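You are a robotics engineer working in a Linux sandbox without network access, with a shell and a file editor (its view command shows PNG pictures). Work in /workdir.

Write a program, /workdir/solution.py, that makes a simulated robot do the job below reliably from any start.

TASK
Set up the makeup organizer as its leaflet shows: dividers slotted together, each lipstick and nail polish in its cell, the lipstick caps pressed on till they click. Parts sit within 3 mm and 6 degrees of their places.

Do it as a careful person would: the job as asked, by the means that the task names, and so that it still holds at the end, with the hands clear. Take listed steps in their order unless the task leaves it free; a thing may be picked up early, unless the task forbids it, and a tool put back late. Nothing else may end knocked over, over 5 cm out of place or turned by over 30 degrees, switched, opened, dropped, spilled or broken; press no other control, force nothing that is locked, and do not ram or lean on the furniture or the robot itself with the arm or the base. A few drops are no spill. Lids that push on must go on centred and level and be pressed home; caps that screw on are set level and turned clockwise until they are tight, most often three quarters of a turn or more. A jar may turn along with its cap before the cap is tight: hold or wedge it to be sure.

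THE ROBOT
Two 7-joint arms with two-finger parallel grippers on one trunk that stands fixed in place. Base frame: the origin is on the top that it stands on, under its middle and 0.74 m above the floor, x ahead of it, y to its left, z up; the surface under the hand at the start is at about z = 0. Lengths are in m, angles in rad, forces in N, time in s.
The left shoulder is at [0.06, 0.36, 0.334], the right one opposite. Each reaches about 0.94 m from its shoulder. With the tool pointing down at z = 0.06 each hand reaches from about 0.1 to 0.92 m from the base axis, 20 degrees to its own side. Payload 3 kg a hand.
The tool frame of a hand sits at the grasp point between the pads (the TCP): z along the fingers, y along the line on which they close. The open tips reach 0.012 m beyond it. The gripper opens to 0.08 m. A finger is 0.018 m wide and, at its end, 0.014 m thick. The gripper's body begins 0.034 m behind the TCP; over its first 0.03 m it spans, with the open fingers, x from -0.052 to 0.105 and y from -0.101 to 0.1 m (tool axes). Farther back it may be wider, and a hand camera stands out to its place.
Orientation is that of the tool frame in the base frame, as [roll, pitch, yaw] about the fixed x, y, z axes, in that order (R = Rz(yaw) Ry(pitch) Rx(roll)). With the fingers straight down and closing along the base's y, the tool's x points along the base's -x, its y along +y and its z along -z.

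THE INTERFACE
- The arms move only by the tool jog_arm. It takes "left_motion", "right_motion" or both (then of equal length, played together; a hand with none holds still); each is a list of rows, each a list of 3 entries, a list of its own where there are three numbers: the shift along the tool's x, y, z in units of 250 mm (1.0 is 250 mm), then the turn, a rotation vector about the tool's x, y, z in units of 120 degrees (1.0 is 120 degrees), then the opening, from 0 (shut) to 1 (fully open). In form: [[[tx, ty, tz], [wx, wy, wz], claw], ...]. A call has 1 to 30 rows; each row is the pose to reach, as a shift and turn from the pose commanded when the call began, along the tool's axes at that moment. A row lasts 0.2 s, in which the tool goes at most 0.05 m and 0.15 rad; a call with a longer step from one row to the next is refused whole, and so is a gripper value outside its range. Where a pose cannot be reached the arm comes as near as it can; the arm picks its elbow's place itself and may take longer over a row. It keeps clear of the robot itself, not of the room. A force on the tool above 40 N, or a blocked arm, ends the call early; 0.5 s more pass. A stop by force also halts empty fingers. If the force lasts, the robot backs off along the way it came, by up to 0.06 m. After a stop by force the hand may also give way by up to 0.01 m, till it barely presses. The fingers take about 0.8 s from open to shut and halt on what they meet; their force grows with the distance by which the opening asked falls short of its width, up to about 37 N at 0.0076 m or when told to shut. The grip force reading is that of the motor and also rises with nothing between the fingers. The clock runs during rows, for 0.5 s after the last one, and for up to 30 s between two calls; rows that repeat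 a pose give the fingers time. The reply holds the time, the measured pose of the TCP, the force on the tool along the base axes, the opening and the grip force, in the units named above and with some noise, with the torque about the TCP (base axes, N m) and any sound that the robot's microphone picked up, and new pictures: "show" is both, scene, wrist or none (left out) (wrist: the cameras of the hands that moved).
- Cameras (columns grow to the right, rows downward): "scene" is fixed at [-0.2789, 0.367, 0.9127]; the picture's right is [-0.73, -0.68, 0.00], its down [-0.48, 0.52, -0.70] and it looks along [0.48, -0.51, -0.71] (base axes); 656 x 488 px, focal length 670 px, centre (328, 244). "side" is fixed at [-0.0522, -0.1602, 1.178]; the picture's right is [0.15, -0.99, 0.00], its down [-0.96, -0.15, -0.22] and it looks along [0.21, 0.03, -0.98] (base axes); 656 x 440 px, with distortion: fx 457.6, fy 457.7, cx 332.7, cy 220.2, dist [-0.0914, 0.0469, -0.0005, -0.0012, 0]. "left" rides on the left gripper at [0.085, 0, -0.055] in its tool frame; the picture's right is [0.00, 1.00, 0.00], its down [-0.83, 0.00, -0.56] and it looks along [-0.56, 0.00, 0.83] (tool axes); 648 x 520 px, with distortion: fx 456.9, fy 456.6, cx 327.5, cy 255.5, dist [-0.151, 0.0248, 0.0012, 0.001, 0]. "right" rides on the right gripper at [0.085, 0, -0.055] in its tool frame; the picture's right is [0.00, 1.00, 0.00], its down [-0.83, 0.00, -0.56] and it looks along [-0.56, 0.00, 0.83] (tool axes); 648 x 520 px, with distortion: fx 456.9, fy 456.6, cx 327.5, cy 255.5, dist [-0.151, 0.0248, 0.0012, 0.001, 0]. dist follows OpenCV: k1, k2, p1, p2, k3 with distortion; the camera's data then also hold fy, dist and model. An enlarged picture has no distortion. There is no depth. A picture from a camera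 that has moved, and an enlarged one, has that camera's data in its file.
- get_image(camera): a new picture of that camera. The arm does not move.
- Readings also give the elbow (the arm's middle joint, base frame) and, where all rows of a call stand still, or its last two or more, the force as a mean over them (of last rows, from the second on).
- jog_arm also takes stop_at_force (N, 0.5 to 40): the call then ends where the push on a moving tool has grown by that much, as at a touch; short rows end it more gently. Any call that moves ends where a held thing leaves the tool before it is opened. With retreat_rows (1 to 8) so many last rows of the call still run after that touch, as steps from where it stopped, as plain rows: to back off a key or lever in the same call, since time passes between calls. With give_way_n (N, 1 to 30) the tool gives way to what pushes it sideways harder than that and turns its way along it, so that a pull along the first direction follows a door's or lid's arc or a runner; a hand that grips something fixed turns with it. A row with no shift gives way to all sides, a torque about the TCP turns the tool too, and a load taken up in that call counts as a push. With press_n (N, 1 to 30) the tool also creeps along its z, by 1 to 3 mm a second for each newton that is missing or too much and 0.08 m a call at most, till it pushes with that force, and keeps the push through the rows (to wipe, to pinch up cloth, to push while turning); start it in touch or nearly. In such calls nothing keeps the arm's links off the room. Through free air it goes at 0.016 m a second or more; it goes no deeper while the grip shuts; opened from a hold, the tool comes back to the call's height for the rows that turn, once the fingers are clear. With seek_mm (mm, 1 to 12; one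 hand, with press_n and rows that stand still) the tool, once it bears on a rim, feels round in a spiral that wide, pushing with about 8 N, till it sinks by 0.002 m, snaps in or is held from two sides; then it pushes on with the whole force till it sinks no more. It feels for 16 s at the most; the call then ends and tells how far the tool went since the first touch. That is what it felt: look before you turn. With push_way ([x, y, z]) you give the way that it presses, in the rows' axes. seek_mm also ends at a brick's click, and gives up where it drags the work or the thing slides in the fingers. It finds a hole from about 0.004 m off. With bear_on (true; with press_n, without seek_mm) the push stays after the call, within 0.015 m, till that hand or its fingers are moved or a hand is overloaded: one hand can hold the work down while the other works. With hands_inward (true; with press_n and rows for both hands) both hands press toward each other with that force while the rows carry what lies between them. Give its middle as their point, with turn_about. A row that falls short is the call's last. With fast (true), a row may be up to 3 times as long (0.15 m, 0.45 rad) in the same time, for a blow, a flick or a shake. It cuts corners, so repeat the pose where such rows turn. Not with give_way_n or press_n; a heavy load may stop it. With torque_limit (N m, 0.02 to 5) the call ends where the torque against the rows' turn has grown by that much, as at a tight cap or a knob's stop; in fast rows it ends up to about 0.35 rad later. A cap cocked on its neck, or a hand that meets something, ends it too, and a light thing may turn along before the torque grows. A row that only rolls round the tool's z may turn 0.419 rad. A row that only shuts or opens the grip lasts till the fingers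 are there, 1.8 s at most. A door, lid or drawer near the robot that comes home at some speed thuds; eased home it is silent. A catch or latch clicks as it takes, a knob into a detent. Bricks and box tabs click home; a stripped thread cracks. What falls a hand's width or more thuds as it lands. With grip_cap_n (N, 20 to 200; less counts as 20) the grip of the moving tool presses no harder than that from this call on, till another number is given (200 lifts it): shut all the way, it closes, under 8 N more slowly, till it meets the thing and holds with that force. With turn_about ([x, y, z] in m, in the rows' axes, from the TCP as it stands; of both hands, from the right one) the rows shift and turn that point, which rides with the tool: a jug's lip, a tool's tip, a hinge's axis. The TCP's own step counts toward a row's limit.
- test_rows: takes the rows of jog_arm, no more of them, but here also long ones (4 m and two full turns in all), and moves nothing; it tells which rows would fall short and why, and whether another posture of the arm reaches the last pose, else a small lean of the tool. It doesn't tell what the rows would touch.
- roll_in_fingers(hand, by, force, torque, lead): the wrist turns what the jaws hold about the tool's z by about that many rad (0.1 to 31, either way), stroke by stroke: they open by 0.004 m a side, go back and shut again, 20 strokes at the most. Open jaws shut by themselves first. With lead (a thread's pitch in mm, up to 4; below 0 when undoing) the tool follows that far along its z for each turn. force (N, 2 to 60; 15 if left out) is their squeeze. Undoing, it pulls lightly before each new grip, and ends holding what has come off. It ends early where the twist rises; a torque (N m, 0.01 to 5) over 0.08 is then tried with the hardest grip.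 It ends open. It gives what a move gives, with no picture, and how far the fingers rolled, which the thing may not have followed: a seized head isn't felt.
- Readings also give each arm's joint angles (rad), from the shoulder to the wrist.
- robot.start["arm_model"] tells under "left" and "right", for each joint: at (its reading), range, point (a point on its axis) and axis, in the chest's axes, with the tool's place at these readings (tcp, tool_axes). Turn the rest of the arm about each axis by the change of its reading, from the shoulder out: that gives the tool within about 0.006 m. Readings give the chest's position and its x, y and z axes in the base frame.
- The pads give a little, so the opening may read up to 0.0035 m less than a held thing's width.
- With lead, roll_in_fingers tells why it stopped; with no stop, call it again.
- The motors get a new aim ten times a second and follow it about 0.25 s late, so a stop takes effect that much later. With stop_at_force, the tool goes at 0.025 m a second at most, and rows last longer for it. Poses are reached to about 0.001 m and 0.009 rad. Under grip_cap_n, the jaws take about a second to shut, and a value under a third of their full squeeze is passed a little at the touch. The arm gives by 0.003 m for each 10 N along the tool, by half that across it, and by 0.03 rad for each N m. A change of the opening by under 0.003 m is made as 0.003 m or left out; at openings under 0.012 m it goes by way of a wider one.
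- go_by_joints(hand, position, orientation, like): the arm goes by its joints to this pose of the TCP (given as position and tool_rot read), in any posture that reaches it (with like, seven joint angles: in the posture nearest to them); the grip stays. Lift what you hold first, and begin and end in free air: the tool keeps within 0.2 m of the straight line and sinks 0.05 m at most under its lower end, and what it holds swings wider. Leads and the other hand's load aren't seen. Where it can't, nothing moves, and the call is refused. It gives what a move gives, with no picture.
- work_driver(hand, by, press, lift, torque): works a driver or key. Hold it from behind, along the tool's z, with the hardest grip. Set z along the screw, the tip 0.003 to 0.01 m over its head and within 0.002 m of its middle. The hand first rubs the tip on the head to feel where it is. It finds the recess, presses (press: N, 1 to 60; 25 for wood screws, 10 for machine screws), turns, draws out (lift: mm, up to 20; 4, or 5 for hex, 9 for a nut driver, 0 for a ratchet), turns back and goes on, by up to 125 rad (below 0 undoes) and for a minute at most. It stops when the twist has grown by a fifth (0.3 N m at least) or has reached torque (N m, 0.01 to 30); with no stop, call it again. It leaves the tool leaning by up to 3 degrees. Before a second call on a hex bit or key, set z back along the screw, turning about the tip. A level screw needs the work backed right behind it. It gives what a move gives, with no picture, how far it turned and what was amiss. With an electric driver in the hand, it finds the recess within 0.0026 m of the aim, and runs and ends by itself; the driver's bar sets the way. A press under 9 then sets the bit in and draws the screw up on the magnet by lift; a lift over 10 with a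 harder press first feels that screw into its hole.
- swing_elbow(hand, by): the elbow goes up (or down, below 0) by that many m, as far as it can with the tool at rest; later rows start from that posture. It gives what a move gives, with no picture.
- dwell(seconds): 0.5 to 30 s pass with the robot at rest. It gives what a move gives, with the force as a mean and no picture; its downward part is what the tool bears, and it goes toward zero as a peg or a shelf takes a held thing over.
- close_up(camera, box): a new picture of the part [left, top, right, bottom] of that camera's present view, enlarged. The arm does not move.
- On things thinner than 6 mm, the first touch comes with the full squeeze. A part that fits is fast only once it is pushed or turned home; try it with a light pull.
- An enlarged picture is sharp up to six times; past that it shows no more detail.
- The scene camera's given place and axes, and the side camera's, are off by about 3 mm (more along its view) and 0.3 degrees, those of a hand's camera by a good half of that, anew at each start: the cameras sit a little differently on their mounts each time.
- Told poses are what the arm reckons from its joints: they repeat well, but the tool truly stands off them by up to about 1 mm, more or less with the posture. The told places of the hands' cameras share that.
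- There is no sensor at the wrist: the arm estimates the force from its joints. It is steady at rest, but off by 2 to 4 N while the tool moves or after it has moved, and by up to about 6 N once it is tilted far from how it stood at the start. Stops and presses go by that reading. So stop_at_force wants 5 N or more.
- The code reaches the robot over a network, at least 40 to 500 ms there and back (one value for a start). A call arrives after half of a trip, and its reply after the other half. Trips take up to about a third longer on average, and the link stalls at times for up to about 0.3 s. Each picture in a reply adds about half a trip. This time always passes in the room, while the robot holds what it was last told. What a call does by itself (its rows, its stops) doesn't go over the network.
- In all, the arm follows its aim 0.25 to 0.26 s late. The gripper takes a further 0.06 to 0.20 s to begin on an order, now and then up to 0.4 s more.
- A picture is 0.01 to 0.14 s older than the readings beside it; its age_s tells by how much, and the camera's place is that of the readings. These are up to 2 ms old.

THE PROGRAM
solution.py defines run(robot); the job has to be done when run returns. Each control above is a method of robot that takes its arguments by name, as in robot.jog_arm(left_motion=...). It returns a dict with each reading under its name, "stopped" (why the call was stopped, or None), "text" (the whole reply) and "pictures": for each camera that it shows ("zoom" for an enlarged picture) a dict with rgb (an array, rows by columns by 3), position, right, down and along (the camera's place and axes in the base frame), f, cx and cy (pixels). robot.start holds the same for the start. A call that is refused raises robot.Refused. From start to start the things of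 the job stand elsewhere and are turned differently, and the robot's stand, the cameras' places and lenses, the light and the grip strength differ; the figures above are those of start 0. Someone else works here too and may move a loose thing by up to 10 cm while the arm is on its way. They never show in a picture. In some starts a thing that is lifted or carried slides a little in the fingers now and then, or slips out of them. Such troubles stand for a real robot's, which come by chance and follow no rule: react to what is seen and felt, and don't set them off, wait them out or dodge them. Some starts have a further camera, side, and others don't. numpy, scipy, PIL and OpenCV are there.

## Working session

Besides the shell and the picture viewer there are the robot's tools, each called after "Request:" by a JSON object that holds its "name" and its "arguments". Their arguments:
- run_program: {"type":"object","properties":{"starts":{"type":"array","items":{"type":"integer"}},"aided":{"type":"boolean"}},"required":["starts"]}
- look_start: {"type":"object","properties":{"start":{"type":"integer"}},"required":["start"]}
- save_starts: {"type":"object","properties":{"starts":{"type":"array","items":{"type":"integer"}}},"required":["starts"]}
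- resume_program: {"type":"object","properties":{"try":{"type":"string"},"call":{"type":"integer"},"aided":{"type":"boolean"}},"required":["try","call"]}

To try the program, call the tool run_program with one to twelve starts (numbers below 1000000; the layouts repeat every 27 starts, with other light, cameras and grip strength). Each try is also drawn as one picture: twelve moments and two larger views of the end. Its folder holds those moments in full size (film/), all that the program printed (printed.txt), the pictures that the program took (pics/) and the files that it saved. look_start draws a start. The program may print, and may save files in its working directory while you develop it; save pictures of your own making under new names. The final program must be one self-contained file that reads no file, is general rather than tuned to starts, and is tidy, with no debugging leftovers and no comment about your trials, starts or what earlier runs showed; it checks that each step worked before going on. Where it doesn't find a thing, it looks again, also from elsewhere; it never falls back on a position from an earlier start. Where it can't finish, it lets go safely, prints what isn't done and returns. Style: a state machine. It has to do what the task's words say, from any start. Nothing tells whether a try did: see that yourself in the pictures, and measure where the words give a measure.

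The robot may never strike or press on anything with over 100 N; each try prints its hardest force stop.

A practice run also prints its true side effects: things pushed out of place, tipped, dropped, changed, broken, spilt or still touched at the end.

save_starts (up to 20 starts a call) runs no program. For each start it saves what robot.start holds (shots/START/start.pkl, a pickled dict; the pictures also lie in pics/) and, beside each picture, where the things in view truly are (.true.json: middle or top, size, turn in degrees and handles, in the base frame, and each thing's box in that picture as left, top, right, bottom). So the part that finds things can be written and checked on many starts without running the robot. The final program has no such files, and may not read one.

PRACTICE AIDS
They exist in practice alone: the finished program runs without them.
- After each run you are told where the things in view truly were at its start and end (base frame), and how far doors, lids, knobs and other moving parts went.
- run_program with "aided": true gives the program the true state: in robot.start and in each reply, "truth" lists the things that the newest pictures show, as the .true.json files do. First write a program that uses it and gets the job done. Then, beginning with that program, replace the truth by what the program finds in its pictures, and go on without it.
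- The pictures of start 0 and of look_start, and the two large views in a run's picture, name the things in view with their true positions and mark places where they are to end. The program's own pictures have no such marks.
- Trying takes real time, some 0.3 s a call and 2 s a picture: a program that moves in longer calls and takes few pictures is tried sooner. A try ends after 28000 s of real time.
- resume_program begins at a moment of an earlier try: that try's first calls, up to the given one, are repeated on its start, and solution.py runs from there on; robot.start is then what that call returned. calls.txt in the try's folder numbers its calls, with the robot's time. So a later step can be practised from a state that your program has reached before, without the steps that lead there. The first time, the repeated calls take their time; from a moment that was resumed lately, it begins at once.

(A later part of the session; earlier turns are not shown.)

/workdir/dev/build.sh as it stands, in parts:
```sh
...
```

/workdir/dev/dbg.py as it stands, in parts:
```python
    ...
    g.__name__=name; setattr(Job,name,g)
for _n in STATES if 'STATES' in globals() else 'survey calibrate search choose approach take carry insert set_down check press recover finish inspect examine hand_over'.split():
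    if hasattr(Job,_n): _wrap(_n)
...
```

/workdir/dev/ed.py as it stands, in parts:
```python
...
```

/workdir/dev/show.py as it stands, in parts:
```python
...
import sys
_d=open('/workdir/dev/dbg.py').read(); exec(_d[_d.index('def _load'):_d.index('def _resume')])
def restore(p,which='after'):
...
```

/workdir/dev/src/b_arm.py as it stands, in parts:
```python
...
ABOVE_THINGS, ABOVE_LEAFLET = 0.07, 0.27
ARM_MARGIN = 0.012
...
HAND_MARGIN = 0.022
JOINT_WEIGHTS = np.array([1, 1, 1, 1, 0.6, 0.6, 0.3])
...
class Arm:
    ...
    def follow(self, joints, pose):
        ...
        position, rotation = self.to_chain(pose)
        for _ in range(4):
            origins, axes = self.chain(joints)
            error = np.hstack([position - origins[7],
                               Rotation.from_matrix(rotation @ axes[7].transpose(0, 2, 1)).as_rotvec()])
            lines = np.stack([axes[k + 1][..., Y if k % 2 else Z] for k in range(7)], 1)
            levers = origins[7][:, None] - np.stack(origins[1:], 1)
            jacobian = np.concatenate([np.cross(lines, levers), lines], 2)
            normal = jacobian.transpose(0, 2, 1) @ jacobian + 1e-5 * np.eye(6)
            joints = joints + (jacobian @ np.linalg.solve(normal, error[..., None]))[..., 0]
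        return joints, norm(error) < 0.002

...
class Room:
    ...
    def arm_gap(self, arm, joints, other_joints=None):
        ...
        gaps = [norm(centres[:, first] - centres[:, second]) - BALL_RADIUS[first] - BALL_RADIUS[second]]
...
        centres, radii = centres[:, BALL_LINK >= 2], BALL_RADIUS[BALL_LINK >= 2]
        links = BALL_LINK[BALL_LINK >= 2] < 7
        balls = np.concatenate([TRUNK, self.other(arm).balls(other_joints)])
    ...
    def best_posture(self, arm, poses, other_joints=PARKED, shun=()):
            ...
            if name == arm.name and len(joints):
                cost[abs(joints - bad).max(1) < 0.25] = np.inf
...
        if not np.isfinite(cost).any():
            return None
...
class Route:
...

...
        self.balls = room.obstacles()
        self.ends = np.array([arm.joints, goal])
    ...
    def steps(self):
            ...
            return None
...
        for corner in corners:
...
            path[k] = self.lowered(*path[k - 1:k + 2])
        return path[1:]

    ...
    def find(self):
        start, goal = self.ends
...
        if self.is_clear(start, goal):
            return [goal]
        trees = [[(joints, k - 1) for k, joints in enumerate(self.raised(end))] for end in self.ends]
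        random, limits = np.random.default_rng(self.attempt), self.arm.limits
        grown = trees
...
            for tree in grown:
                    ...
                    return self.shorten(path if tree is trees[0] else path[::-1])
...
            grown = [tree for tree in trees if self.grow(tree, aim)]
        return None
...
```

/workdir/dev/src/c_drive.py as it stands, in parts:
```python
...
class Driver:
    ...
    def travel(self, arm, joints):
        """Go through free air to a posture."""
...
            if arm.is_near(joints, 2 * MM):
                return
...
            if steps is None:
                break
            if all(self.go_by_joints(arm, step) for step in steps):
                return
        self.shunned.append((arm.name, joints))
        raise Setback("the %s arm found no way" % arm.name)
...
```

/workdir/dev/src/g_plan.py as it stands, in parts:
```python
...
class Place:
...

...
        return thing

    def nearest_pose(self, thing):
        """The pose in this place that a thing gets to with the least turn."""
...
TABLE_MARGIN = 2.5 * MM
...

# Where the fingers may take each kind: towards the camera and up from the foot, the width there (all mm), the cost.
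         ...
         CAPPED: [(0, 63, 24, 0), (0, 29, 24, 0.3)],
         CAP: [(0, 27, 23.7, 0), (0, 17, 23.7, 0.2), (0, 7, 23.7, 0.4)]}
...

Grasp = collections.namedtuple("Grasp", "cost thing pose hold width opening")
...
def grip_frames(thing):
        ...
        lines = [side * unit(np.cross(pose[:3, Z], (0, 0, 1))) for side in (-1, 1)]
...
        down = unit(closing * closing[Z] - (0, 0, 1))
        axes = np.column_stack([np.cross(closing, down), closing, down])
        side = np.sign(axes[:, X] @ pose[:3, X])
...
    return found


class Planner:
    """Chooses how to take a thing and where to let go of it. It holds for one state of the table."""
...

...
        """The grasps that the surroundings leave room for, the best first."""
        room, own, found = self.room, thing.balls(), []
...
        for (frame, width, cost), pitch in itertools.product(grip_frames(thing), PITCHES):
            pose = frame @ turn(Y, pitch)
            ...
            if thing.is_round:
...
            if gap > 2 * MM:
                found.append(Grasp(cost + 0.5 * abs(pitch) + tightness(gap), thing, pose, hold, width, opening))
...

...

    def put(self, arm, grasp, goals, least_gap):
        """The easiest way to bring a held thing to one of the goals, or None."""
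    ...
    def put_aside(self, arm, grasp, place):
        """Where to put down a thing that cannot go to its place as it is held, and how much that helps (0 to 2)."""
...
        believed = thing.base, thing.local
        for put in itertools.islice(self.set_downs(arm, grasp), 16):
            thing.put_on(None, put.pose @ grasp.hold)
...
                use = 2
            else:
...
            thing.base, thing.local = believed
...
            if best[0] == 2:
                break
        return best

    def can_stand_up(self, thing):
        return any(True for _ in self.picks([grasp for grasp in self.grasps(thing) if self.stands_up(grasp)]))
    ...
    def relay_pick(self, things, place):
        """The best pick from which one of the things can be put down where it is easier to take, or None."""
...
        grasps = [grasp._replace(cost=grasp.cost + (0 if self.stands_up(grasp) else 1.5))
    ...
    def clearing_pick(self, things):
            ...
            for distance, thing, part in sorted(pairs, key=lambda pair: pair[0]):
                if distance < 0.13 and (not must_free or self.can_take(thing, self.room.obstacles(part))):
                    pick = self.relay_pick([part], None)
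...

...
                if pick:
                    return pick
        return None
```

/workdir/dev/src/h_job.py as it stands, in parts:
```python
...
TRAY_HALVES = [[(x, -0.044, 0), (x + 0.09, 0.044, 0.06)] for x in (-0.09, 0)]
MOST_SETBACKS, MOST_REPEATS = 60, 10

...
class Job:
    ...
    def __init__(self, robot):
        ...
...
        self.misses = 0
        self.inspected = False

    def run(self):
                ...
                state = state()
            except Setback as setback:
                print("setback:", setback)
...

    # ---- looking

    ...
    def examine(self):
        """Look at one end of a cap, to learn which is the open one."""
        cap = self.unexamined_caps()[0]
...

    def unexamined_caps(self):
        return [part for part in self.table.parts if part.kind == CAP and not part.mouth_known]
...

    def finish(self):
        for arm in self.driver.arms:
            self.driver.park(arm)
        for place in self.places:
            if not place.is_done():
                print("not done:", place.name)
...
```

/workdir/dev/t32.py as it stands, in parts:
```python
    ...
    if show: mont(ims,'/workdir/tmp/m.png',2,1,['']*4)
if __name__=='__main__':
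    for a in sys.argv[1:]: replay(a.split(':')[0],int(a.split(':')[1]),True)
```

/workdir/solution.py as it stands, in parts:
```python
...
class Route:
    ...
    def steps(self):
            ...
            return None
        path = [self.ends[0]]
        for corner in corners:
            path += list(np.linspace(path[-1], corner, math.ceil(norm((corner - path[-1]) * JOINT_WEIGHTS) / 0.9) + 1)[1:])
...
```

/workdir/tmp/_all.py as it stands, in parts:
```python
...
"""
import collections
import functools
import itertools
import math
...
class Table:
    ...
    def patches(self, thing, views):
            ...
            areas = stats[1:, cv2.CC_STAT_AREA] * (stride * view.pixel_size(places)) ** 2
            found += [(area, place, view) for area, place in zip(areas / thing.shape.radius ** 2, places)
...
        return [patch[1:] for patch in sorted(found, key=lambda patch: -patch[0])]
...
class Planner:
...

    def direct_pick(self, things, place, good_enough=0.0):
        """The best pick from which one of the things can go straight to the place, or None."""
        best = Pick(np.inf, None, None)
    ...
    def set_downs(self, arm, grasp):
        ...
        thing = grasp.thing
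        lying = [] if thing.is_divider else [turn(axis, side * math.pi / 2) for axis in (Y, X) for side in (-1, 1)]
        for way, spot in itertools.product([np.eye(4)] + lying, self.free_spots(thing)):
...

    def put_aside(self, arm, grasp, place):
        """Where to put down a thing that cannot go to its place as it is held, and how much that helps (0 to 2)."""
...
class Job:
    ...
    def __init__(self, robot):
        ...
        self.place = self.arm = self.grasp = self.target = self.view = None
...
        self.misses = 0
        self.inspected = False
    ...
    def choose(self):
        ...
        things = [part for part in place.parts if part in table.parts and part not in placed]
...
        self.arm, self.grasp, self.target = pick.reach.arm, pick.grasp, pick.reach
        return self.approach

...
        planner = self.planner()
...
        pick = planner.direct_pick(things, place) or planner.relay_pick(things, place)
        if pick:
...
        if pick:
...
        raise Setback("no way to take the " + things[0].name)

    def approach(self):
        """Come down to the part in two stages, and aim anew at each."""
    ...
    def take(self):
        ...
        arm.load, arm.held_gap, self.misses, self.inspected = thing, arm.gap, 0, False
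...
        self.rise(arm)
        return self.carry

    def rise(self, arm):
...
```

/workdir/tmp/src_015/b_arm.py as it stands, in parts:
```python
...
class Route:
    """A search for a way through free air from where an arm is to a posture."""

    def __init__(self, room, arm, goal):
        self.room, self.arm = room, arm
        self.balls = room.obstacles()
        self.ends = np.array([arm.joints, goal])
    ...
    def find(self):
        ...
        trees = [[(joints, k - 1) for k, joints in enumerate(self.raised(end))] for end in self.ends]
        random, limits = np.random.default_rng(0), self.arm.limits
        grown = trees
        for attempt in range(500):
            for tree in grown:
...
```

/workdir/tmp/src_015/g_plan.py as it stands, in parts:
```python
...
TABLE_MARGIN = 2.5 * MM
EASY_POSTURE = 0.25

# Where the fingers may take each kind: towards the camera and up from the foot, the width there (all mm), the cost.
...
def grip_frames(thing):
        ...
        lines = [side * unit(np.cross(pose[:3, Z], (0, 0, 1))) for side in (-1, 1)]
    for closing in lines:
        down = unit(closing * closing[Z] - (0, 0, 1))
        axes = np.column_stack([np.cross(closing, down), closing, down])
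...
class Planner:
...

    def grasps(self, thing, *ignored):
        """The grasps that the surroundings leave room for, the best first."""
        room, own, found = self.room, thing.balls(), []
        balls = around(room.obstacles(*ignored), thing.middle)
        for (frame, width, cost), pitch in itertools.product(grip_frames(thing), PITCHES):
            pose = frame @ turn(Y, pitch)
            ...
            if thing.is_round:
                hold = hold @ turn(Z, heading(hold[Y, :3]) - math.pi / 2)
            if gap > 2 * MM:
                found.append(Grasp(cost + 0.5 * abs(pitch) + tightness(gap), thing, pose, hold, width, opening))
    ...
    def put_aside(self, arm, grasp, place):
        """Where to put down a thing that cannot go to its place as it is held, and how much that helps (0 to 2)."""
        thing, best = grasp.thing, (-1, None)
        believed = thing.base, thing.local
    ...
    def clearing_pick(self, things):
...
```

```bash
cd /workdir/dev; cat > /tmp/a.py <<'E'
from ed import *
# hands keep a wider berth of the arms' feet
sub('b','''ARM_MARGIN = 0.012
''','''ARM_MARGIN = 0.012
FOOT_BERTH = 0.038
''')
sub('b','''        centres, radii = centres[:, BALL_LINK >= 2], BALL_RADIUS[BALL_LINK >= 2]
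''','''        feet = np.concatenate([each.balls()[BALL_LINK == 0] for each in self.arms])
        gaps.append((norm(centres[:, BALL_LINK == 7, None] - feet[:, :3]) - feet[:, 3]).min(-1)
                    - BALL_RADIUS[BALL_LINK == 7] - FOOT_BERTH)
        centres, radii = centres[:, BALL_LINK >= 2], BALL_RADIUS[BALL_LINK >= 2]
''')
sub('b','''                cost[abs(joints - bad).max(1) < 0.25] = np.inf
''','''                cost[abs(joints - bad).max(1) < 0.25] = np.inf
                cost += norm(twist_between(arm.tool_at(bad), poses[0]) * np.repeat([1, 0.1], 3)) < 0.04
''')
sub('b','''    """A search for a way through free air from where an arm is to a posture."""

    def __init__(self, room, arm, goal):
        self.room, self.arm = room, arm
''','''    """A search for a way through free air from where an arm is to a posture. Each attempt gives another way."""

    def __init__(self, room, arm, goal, attempt):
        self.room, self.arm, self.attempt = room, arm, attempt
''')
cut('b','        path = [self.ends[0]]\n','        return path[1:]','''        path, stride = [self.ends[0]], (0.9, 0.6, 1.4)[self.attempt % 3]
        for corner in corners:
            count = math.ceil(norm((corner - path[-1]) * JOINT_WEIGHTS) / stride)
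            path += list(np.linspace(path[-1], corner, count + 1)[1:])
        for k in 2 * list(range(1, len(path) - 1)) if self.arm.load and not self.attempt else ():
            path[k] = self.lowered(*path[k - 1:k + 2])
''')
sub('b','''        if self.is_clear(start, goal):
            return [goal]
''','''        if self.attempt > 1 and self.is_clear(start, READY) and self.is_clear(READY, goal):
            return [READY, goal]
        if self.is_clear(start, goal):
            return [goal]
''')
sub('b','np.random.default_rng(0), self.arm.limits','np.random.default_rng(self.attempt), self.arm.limits')
sub('b','''        for attempt in range(500):''','''        for count in range(500):''')
cut('b','            middle = (READY, start, goal','            grown = [tree','''            middle = (READY, start, goal, start + (goal - start) * random.random())[count % 4]
            aim = np.clip(middle + random.normal(0, min(0.02 * count, 0.7), 7), *(limits + (0.1, -0.1)).T)
''')
sub('c','''        for _ in range(4):
            if arm.is_near(joints, 2 * MM):
                return
            steps = Route(self.room, arm, joints).steps()
            if steps is None:
                break
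            if all(self.go_by_joints(arm, step) for step in steps):
                return
''','''        for attempt in range(3):
            if arm.is_near(joints, 2 * MM):
                return
            steps = Route(self.room, arm, joints, attempt).steps()
            if steps is None:
                break
            if all(self.go_by_joints(arm, step) for step in steps):
                return
''')
# caps off the mat: only inside the work space
sub('f','''            found += [(area, place, view) for area, place in zip(areas / thing.shape.radius ** 2, places)
                      if 0.04 < area < 8]''','''            found += [(area, place, view) for area, place in zip(areas / thing.shape.radius ** 2, places)
                      if 0.04 < area < 8 and (WORK_LOW < place[:2]).all() and (place[:2] < WORK_HIGH).all()]''')
# grips by the ends
sub('g','''         CAP: [(0, 27, 23.7, 0), (0, 17, 23.7, 0.2), (0, 7, 23.7, 0.4)]}
''','''         CAP: [(0, 27, 23.7, 0), (0, 17, 23.7, 0.2), (0, 7, 23.7, 0.4)]}
END_GRIP = (0, 17.3, 34.6, 0.8)
''')
cut('g','    for closing in lines:\n','class Planner','''    grips = list(itertools.product(lines, GRIPS[thing.kind]))
    if thing.kind == CAP and not thing.stands:
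        grips += [(side * pose[:3, Z], END_GRIP) for side in (-1, 1)]
    for closing, (x, z, width, cost) in grips:
        down = unit(closing * closing[Z] - (0, 0, 1))
        axes = np.column_stack([np.cross(closing, down), closing, down])
        side = np.sign(axes[:, X] @ pose[:3, X])
        found.append((make_pose(apply(pose, (side * x * MM, 0, z * MM)), axes), width * MM, cost))
    return found


''')
sub('g','''    def grasps(self, thing, *ignored):
        """The grasps that the surroundings leave room for, the best first."""
        room, own, found = self.room, thing.balls(), []
        balls = around(room.obstacles(*ignored), thing.middle)
''','''    def grasps(self, thing, obstacles=None):
        """The grasps that the surroundings leave room for, the best first."""
        room, own, found = self.room, thing.balls(), []
        balls = around(room.obstacles() if obstacles is None else obstacles, thing.middle)
''')
sub('g','''                hold = hold @ turn(Z, heading(hold[Y, :3]) - math.pi / 2)
''','''                by_ends = abs(hold[Y, Z]) > 0.7
                hold = hold @ turn(Z, heading(hold[Z, :3]) if by_ends else heading(hold[Y, :3]) - math.pi / 2)
''')
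sub('g','''    def put(self, arm, grasp, goals''','''    def can_take(self, thing, obstacles):
        return any(True for _ in self.picks(self.grasps(thing, obstacles)))

    def put(self, arm, grasp, goals''')
sub('g','any(True for _ in self.picks(self.grasps(thing, part)))):','self.can_take(thing, self.room.obstacles(part))):')
cut('g','        thing, best = grasp.thing, (-1, None)\n','    def can_stand_up','''        thing, best = grasp.thing, (-np.inf, None)
        believed = thing.base, thing.local
        for put in itertools.islice(self.set_downs(arm, grasp), 16):
            thing.put_on(None, put.pose @ grasp.hold)
            if place is None or self.direct_pick([thing], place, np.inf):
                use = 2
            else:
                use = int(best[0] < 1 and (thing.pose[Z, Z] > 0.95 or self.can_stand_up(thing)))
            thing.base, thing.local = believed
            best = max(best, (use - 0.4 * max(0, put.cost - AWKWARD_POSTURE), put), key=lambda option: option[0])
            if best[0] == 2:
                break
        return best

''')
sub('g','EASY_POSTURE = 0.25\n','EASY_POSTURE, AWKWARD_POSTURE = 0.25, 2.2\n')
sub('g','        best, tried = (-1, None), collections.Counter()','        best, tried = (-99, None), collections.Counter()')
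open('/workdir/dev/src/g_plan.py','a').write('''
    def early_pick(self, places):
        """A pick that brings out into the open a part that could not be taken once the tray is full, or None."""
        loose = [part for part in self.table.parts if part.base is None]
        later = np.concatenate([self.room.obstacles(*loose)] + [place.filled().balls() for place in places])
        for part in loose:
            if not self.can_take(part, later):
                pick = self.relay_pick([part], None) or self.clearing_pick([part])
                if pick:
                    return pick
        return None
''')
sub('g','''    def nearest_pose(self, thing):''','''    def filled(self):
        """A stand-in for what will be in this place."""
        thing = Thing(CAPPED if self.kind == CAP else self.kind, self.colour)
        thing.pose = self.table.tray.pose @ self.local @ turn(Z, self.yaws[0])
        return thing

    def nearest_pose(self, thing):''')
cut('h','        planner = self.planner()\n        pick = planner.direct_pick','        self.arm, self.grasp, self.target = pick','''        self.place, pick = self.next_pick(things, place)
''')
sub('h','''    def approach(self):''','''    def next_pick(self, things, place):
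        """What to take next, and the place that it is for: None if it only has to be moved aside."""
        planner = self.planner()
        if place.kind == LIPSTICK:
            pick = planner.early_pick(self.places)
            if pick and self.picks[pick.grasp.thing] < 2:
                return None, pick
        pick = planner.direct_pick(things, place) or planner.relay_pick(things, place)
        if pick:
            return place, pick
        pick = planner.clearing_pick(things)
        if pick:
            return None, pick
        raise Setback("no way to take the " + things[0].name)

    def approach(self):''')
sub('h','''        self.setbacks = collections.Counter()
''','''        self.setbacks, self.picks = collections.Counter(), collections.Counter()
''')
sub('h','''        self.rise(arm)
        return self.carry
''','''        self.picks[thing] += 1
        self.rise(arm)
        return self.carry
''')
E
./py /tmp/a.py; cat > t34.py <<'E'
# teleport the rest of the job from a saved state; optional random re-placement of one cap
from off import *
import multiprocessing as mp
def play(J,verbose=False,stop=None):
    T=J.table; out=[]
    for step in range(40):
        place=next((p for p in J.places if not p.is_done()),None)
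        if place is None or (stop and stop()): return True,out
        placed=[p.occupant() for p in J.places]; things=[p for p in place.parts if p in T.parts and p not in placed]
        t0=time.time()
        try: pl,pick=J.next_pick(things,place)
        except Setback as e: return False,out+[str(e)]
        th=pick.grasp.thing; arm=pick.reach.arm; P=J.planner(); J.picks[th]+=1
        put=pl and P.put_in(arm,pick.grasp,pl)
        if put:
            th.put_on(T.tray,pl.nearest_pose(th))
            if pl.kind==CAP: T.parts.remove(th); pl.lipstick.become(CAPPED)
            if verbose or pick.cost>4: out.append('%s %.1f'%(th.name[-8:],pick.cost))
        else:
            use,put=P.put_aside(arm,pick.grasp,pl)
            if put is None: return False,out+['no put']
            th.put_on(None,put.pose@pick.grasp.hold)
            out.append('%s%s %s w%.0f c%.1f/%.1f u%.1f up%.0f (%.0fs)'%('EARLY/CLEAR '*(pl is None),th.name[-8:],arm.name[0],pick.grasp.width*1e3,pick.cost,put.cost,use,th.pose[2,2],time.time()-t0))
    return False,out+['endless']
def first_state(run):
    for f in sorted(glob.glob('/workdir/runs/%s/s*.pkl'%run)):
        R=pickle.load(open(f,'rb'))
        if R['state']=='approach': return int(f[-8:-4])
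def whole(run):
    J=job_at(run,first_state(run))
    for p in J.table.parts: p.mouth_known=True
    t0=time.time(); ok,out=play(J); return run,ok,'%.0fs'%(time.time()-t0),out
if __name__=='__main__':
    with mp.Pool(2) as P:
        for r in P.imap(whole,sys.argv[1:]): print(*r,flush=True)
E
export OMP_NUM_THREADS=1; time ./py t34.py 018_start1 018_start5 018_start4 018_start8 018_start9 018_start10 015_start11 015_start6
```

```text
018_start1 True 138s ['EARLY/CLEAR tick cap l w35 c3.8/0.8 u2.0 up0 (9s)', 'tick cap r w24 c1.7/0.5 u1.0 up0 (28s)', 'tick cap r w24 c1.7/1.2 u1.0 up0 (29s)', 'tick cap r w35 c4.4/0.4 u1.0 up0 (9s)']
018_start5 True 109s ['EARLY/CLEAR lipstick l w18 c0.3/1.1 u2.0 up1 (11s)', 'EARLY/CLEAR tick cap l w24 c2.1/1.3 u2.0 up0 (7s)', 'tick cap l w24 c2.1/0.9 u1.0 up0 (18s)', 'tick cap l w35 c2.5/1.2 u1.0 up0 (9s)', 'tick cap l w35 c2.6/1.2 u1.0 up0 (9s)']
018_start4 True 72s ['tick cap r w24 c2.3/1.0 u1.0 up-0 (20s)']
018_start8 True 176s ['tick cap r w24 c1.7/0.4 u1.0 up0 (30s)', 'tick cap r w24 c2.1/1.1 u1.0 up0 (28s)', 'tick cap r w35 c2.7/0.7 u1.0 up0 (30s)', 'tick cap l w24 c1.9/3.2 u0.6 up0 (31s)']
018_start9 True 75s ['tick cap 4.1', 'tick cap r w24 c6.2/0.3 u1.0 up0 (19s)']
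018_start10 True 95s ['EARLY/CLEAR tick cap l w24 c1.9/0.3 u2.0 up0 (10s)', 'tick cap 4.7', 'tick cap l w24 c1.8/0.8 u1.0 up0 (20s)', 'tick cap r w24 c3.8/1.5 u0.0 up-0 (6s)']
015_start11 True 96s ['tick cap r w24 c2.3/0.6 u1.0 up0 (22s)', 'tick cap r w24 c1.8/0.8 u1.0 up0 (24s)']
015_start6 True 115s ['tick cap l w35 c3.1/0.8 u1.0 up0 (29s)', 'tick cap r w24 c4.9/0.5 u1.0 up0 (23s)', 'tick cap r w24 c6.6/0.7 u1.0 up0 (9s)']
real	7m45.824s
user	14m28.358s
sys	0m2.872s
```

```bash
cd /workdir/dev; cat > /tmp/a.py <<'E'
from ed import *
sub('g','def direct_pick(self, things, place, good_enough=0.0):\n        """The best pick from which one of the things can go straight to the place, or None."""',
 'def direct_pick(self, things, place, good_enough=0.0):\n        """The best pick from which one of the things can go straight to the place, or None."""')
cut('g','        thing, best = grasp.thing, (-np.inf, None)\n','    def can_stand_up','''        thing, best = grasp.thing, (-np.inf, None)
        believed = thing.base, thing.local
        for put in itertools.islice(self.set_downs(arm, grasp), 16):
            thing.put_on(None, put.pose @ grasp.hold)
            pick = place and self.direct_pick([thing], place, 2 * AWKWARD_POSTURE)
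            if pick or place is None:
                use = 2 - 0.2 * max(0, pick.cost - 2 * AWKWARD_POSTURE) if pick else 2
            else:
                use = int(best[0] < 1 and (thing.pose[Z, Z] > 0.95 or self.can_stand_up(thing)))
            thing.base, thing.local = believed
            best = max(best, (use - 0.4 * max(0, put.cost - AWKWARD_POSTURE), put), key=lambda option: option[0])
            if best[0] == 2:
                break
        return best

''')
E
./py /tmp/a.py; export OMP_NUM_THREADS=1; time ./py t34.py 018_start1 018_start5 018_start8 018_start9 018_start10 015_start6
```

```text
018_start1 True 77s ['EARLY/CLEAR tick cap l w35 c3.8/0.8 u2.0 up0 (10s)', 'tick cap r w24 c1.7/0.7 u2.0 up0 (1s)', 'tick cap r w24 c1.7/0.4 u2.0 up0 (1s)', 'tick cap r w35 c4.4/0.5 u2.0 up0 (1s)']
018_start5 True 81s ['EARLY/CLEAR lipstick l w18 c0.3/1.1 u2.0 up1 (11s)', 'EARLY/CLEAR tick cap l w24 c2.1/1.3 u2.0 up0 (7s)', 'tick cap l w24 c2.1/1.5 u2.0 up0 (4s)', 'tick cap l w35 c2.5/1.4 u2.0 up0 (2s)', 'tick cap l w35 c2.6/1.4 u2.0 up0 (1s)']
018_start8 True 70s ['tick cap r w24 c1.7/0.5 u2.0 up0 (3s)', 'tick cap l w24 c1.9/0.2 u2.0 up0 (4s)', 'tick cap r w24 c2.1/0.7 u2.0 up0 (4s)', 'tick cap r w35 c2.7/0.6 u2.0 up0 (1s)']
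018_start9 True 59s ['tick cap 4.1', 'tick cap r w24 c6.2/1.3 u2.0 up0 (1s)']
018_start10 True 85s ['EARLY/CLEAR tick cap l w24 c1.9/0.3 u2.0 up0 (11s)', 'tick cap 4.7', 'tick cap l w24 c1.7/1.0 u2.0 up0 (3s)', 'tick cap r w24 c3.8/1.5 u2.0 up-0 (5s)']
015_start6 True 63s ['tick cap l w35 c3.1/0.8 u2.0 up0 (3s)', 'tick cap r w24 c4.9/0.8 u2.0 up0 (2s)', 'tick cap r w24 c6.6/2.1 u2.0 up0 (1s)']
real	3m45.904s
user	7m1.803s
sys	0m2.093s
```

```bash
cd /workdir/dev; cat > /tmp/a.py <<'E'
from ed import *
sub('a','import collections\n','import collections\nimport contextlib\n')
cut('h','            except Setback as setback:','    # ---- looking','''            except self.troubles as setback:
                print("setback:", setback)
                self.setbacks[str(setback)] += 1
                hopeless = self.setbacks.total() > MOST_SETBACKS or self.setbacks[str(setback)] > MOST_REPEATS
                state = self.give_up if hopeless else self.recover

''')
sub('h','''        self.misses = 0
        self.inspected = False
''','''        self.troubles = (Setback, robot.Refused)
        self.misses = 0
        self.inspected = False
''')
sub('h','self.setbacks, self.picks = collections.Counter(), collections.Counter()','self.setbacks, self.picks, self.examinations = (collections.Counter() for _ in range(3))')
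cut('h','        """Look at one end of a cap','    def unexamined_caps','''        """Look at one end of a cap, to learn which is the open one. Where that fails twice, move it into the open."""
        cap = self.unexamined_caps()[0]
        self.examinations[cap] += 1
        if self.examinations[cap] > 2:
            del self.examinations[cap]
            planner = self.planner()
            pick = planner.relay_pick([cap], None) or planner.clearing_pick([cap])
            if pick:
                return self.begin(pick, None)
            cap.lose()
            raise Setback("a cap can be neither seen nor taken")
        view = self.view_of(cap.middle, 0.19, self.driver.arms, (-4, 6, -14),
                            heading(cap.pose[:3, Z]) + np.radians([0, 180, 25, -25, 155, -155]))
        if view:
            self.table.update([view])
            if self.confirm(cap, [view]):
                self.table.find_mouth(cap, view)
            if cap.mouth_known:
                del self.examinations[cap]
            else:
                self.driver.shunned.append((view.arm.name, view.arm.joints))
        return self.choose

''')
cut('h','        self.place, pick = self.next_pick(things, place)','    def next_pick','''        return self.begin(*self.next_pick(things, place))

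    def begin(self, pick, place):
        if self.picks[pick.grasp.thing] >= MOST_PICKS:
            raise Setback("the %s has been taken too often" % pick.grasp.thing.name)
        self.arm, self.grasp, self.target, self.place = pick.reach.arm, pick.grasp, pick.reach, place
        return self.approach

''')
s=open('src/h_job.py').read()
s=s.replace('return None, pick','return pick, None').replace('return place, pick','return pick, place').replace('MOST_SETBACKS, MOST_REPEATS = 60, 10','MOST_SETBACKS, MOST_REPEATS, MOST_PICKS = 60, 12, 10')
open('src/h_job.py','w').write(s)
cut('h','    def finish(self):','        for place in self.places:\n            if not place.is_done','''    def give_up(self):
        """Put down what is held: on an open place if there is a way to one, else right under the hand."""
        arm, self.place = self.arm, None
        with contextlib.suppress(*self.troubles):
            if arm and arm.load:
                self.carry()
                self.set_down()
        with contextlib.suppress(*self.troubles):
            if arm and arm.load:
                self.driver.feel(arm, above(arm.aim, -arm.aim[Z, 3]), SLOW, 6)
                self.let_go(None, arm.load.pose)
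            self.recover()
        return self.finish

    def finish(self):
        for arm in self.driver.arms:
            with contextlib.suppress(*self.troubles):
                self.driver.park(arm)
''')
cut('g','        lying = [] if thing.is_divider','    def put_aside','''        ways = [np.eye(4)] if thing.kind != CAP or thing.mouth_known else []
        if not thing.is_divider:
            axes = (Y,) if thing.is_round else (Y, X)
            ways += [turn(axis, side * math.pi / 2) for axis in axes for side in (-1, 1)]
        for way, spot in itertools.product(ways, self.free_spots(thing)):
            goals = [shift(*spot) @ thing.set_down(turn(Z, yaw) @ way) for yaw in CIRCLE]
            groups = [goals] if way[Z, Z] > 0.5 else [goals[k:k + 3] for k in range(0, len(goals), 3)]
            yield from filter(None, (self.put(arm, grasp, group, 4 * MM) for group in groups))

''')
sub('/workdir/dev/t34.py','pl,pick=J.next_pick','pick,pl=J.next_pick')
sub('/workdir/dev/dbg.py','inspect examine hand_over','inspect examine give_up')
sub('/workdir/dev/dbg.py','LIMIT=8','LIMIT=12')
E
./py /tmp/a.py; ./build.sh src/*.py dbg.py; cat > t35.py <<'E'
# a part dropped anywhere: can the planner get it to its place?
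from t34 import *
def one(seed):
    rng=np.random.default_rng(seed); run=['018_start4','018_start8','018_start9','018_start10','018_start1','018_start5'][seed%6]
    J=job_at(run,first_state(run)); T=J.table
    kind=[CAP,CAP,POLISH,LIPSTICK][seed//6%4]
    pl=[p for p in J.places if p.kind==kind][rng.integers(4)]; used=[]
    for p in J.places[:J.places.index(pl)]:
        th=[t for t in p.parts if t not in used][0]; used.append(th)
        if p.kind==CAP: T.parts.remove(th); p.lipstick.become(CAPPED)
        else: th.put_on(T.tray,p.poses()[0])
    for p in T.parts: p.mouth_known=True
    for p in [t for t in pl.parts if t not in used][1:]: T.parts.remove(p)
    th=[t for t in pl.parts if t not in used][0]; home=th.middle[:2]; th.pose=None
    for _ in range(200):
        way=rng.choice(3,p=[.7,.15,.15]) if kind==CAP else 0
        o=turn(Z,rng.uniform(0,6.3))@[turn(Y,math.pi/2),np.eye(4),turn(Y,math.pi)][way]
        xy=home+rng.normal(0,0.07,2); pose=shift(*xy)@th.set_down(o)
        if th.gap_to(pose,J.room.obstacles())>0.003 and (T.leaflet.distance(np.array([[*xy,0.01]]))>0.03).all() and 0.05<xy[0]<0.6 and T.tray.distance(np.array([[*xy,0.01]]))[0]>0.01: break
    th.pose=pose; t0=time.time(); ok,out=play(J,stop=pl.is_done)
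    return seed,run,kind,way,xy.round(3),'OK' if ok else 'FAIL','%.0fs'%(time.time()-t0),out
if __name__=='__main__':
    with mp.Pool(1) as P:
        for r in P.imap(one,range(int(sys.argv[1]),int(sys.argv[2]))): print(*r,flush=True)
E
export OMP_NUM_THREADS=1; (./py t35.py 0 72 > /workdir/tmp/mc.txt 2>&1 &)
```

```text
(no output)
```

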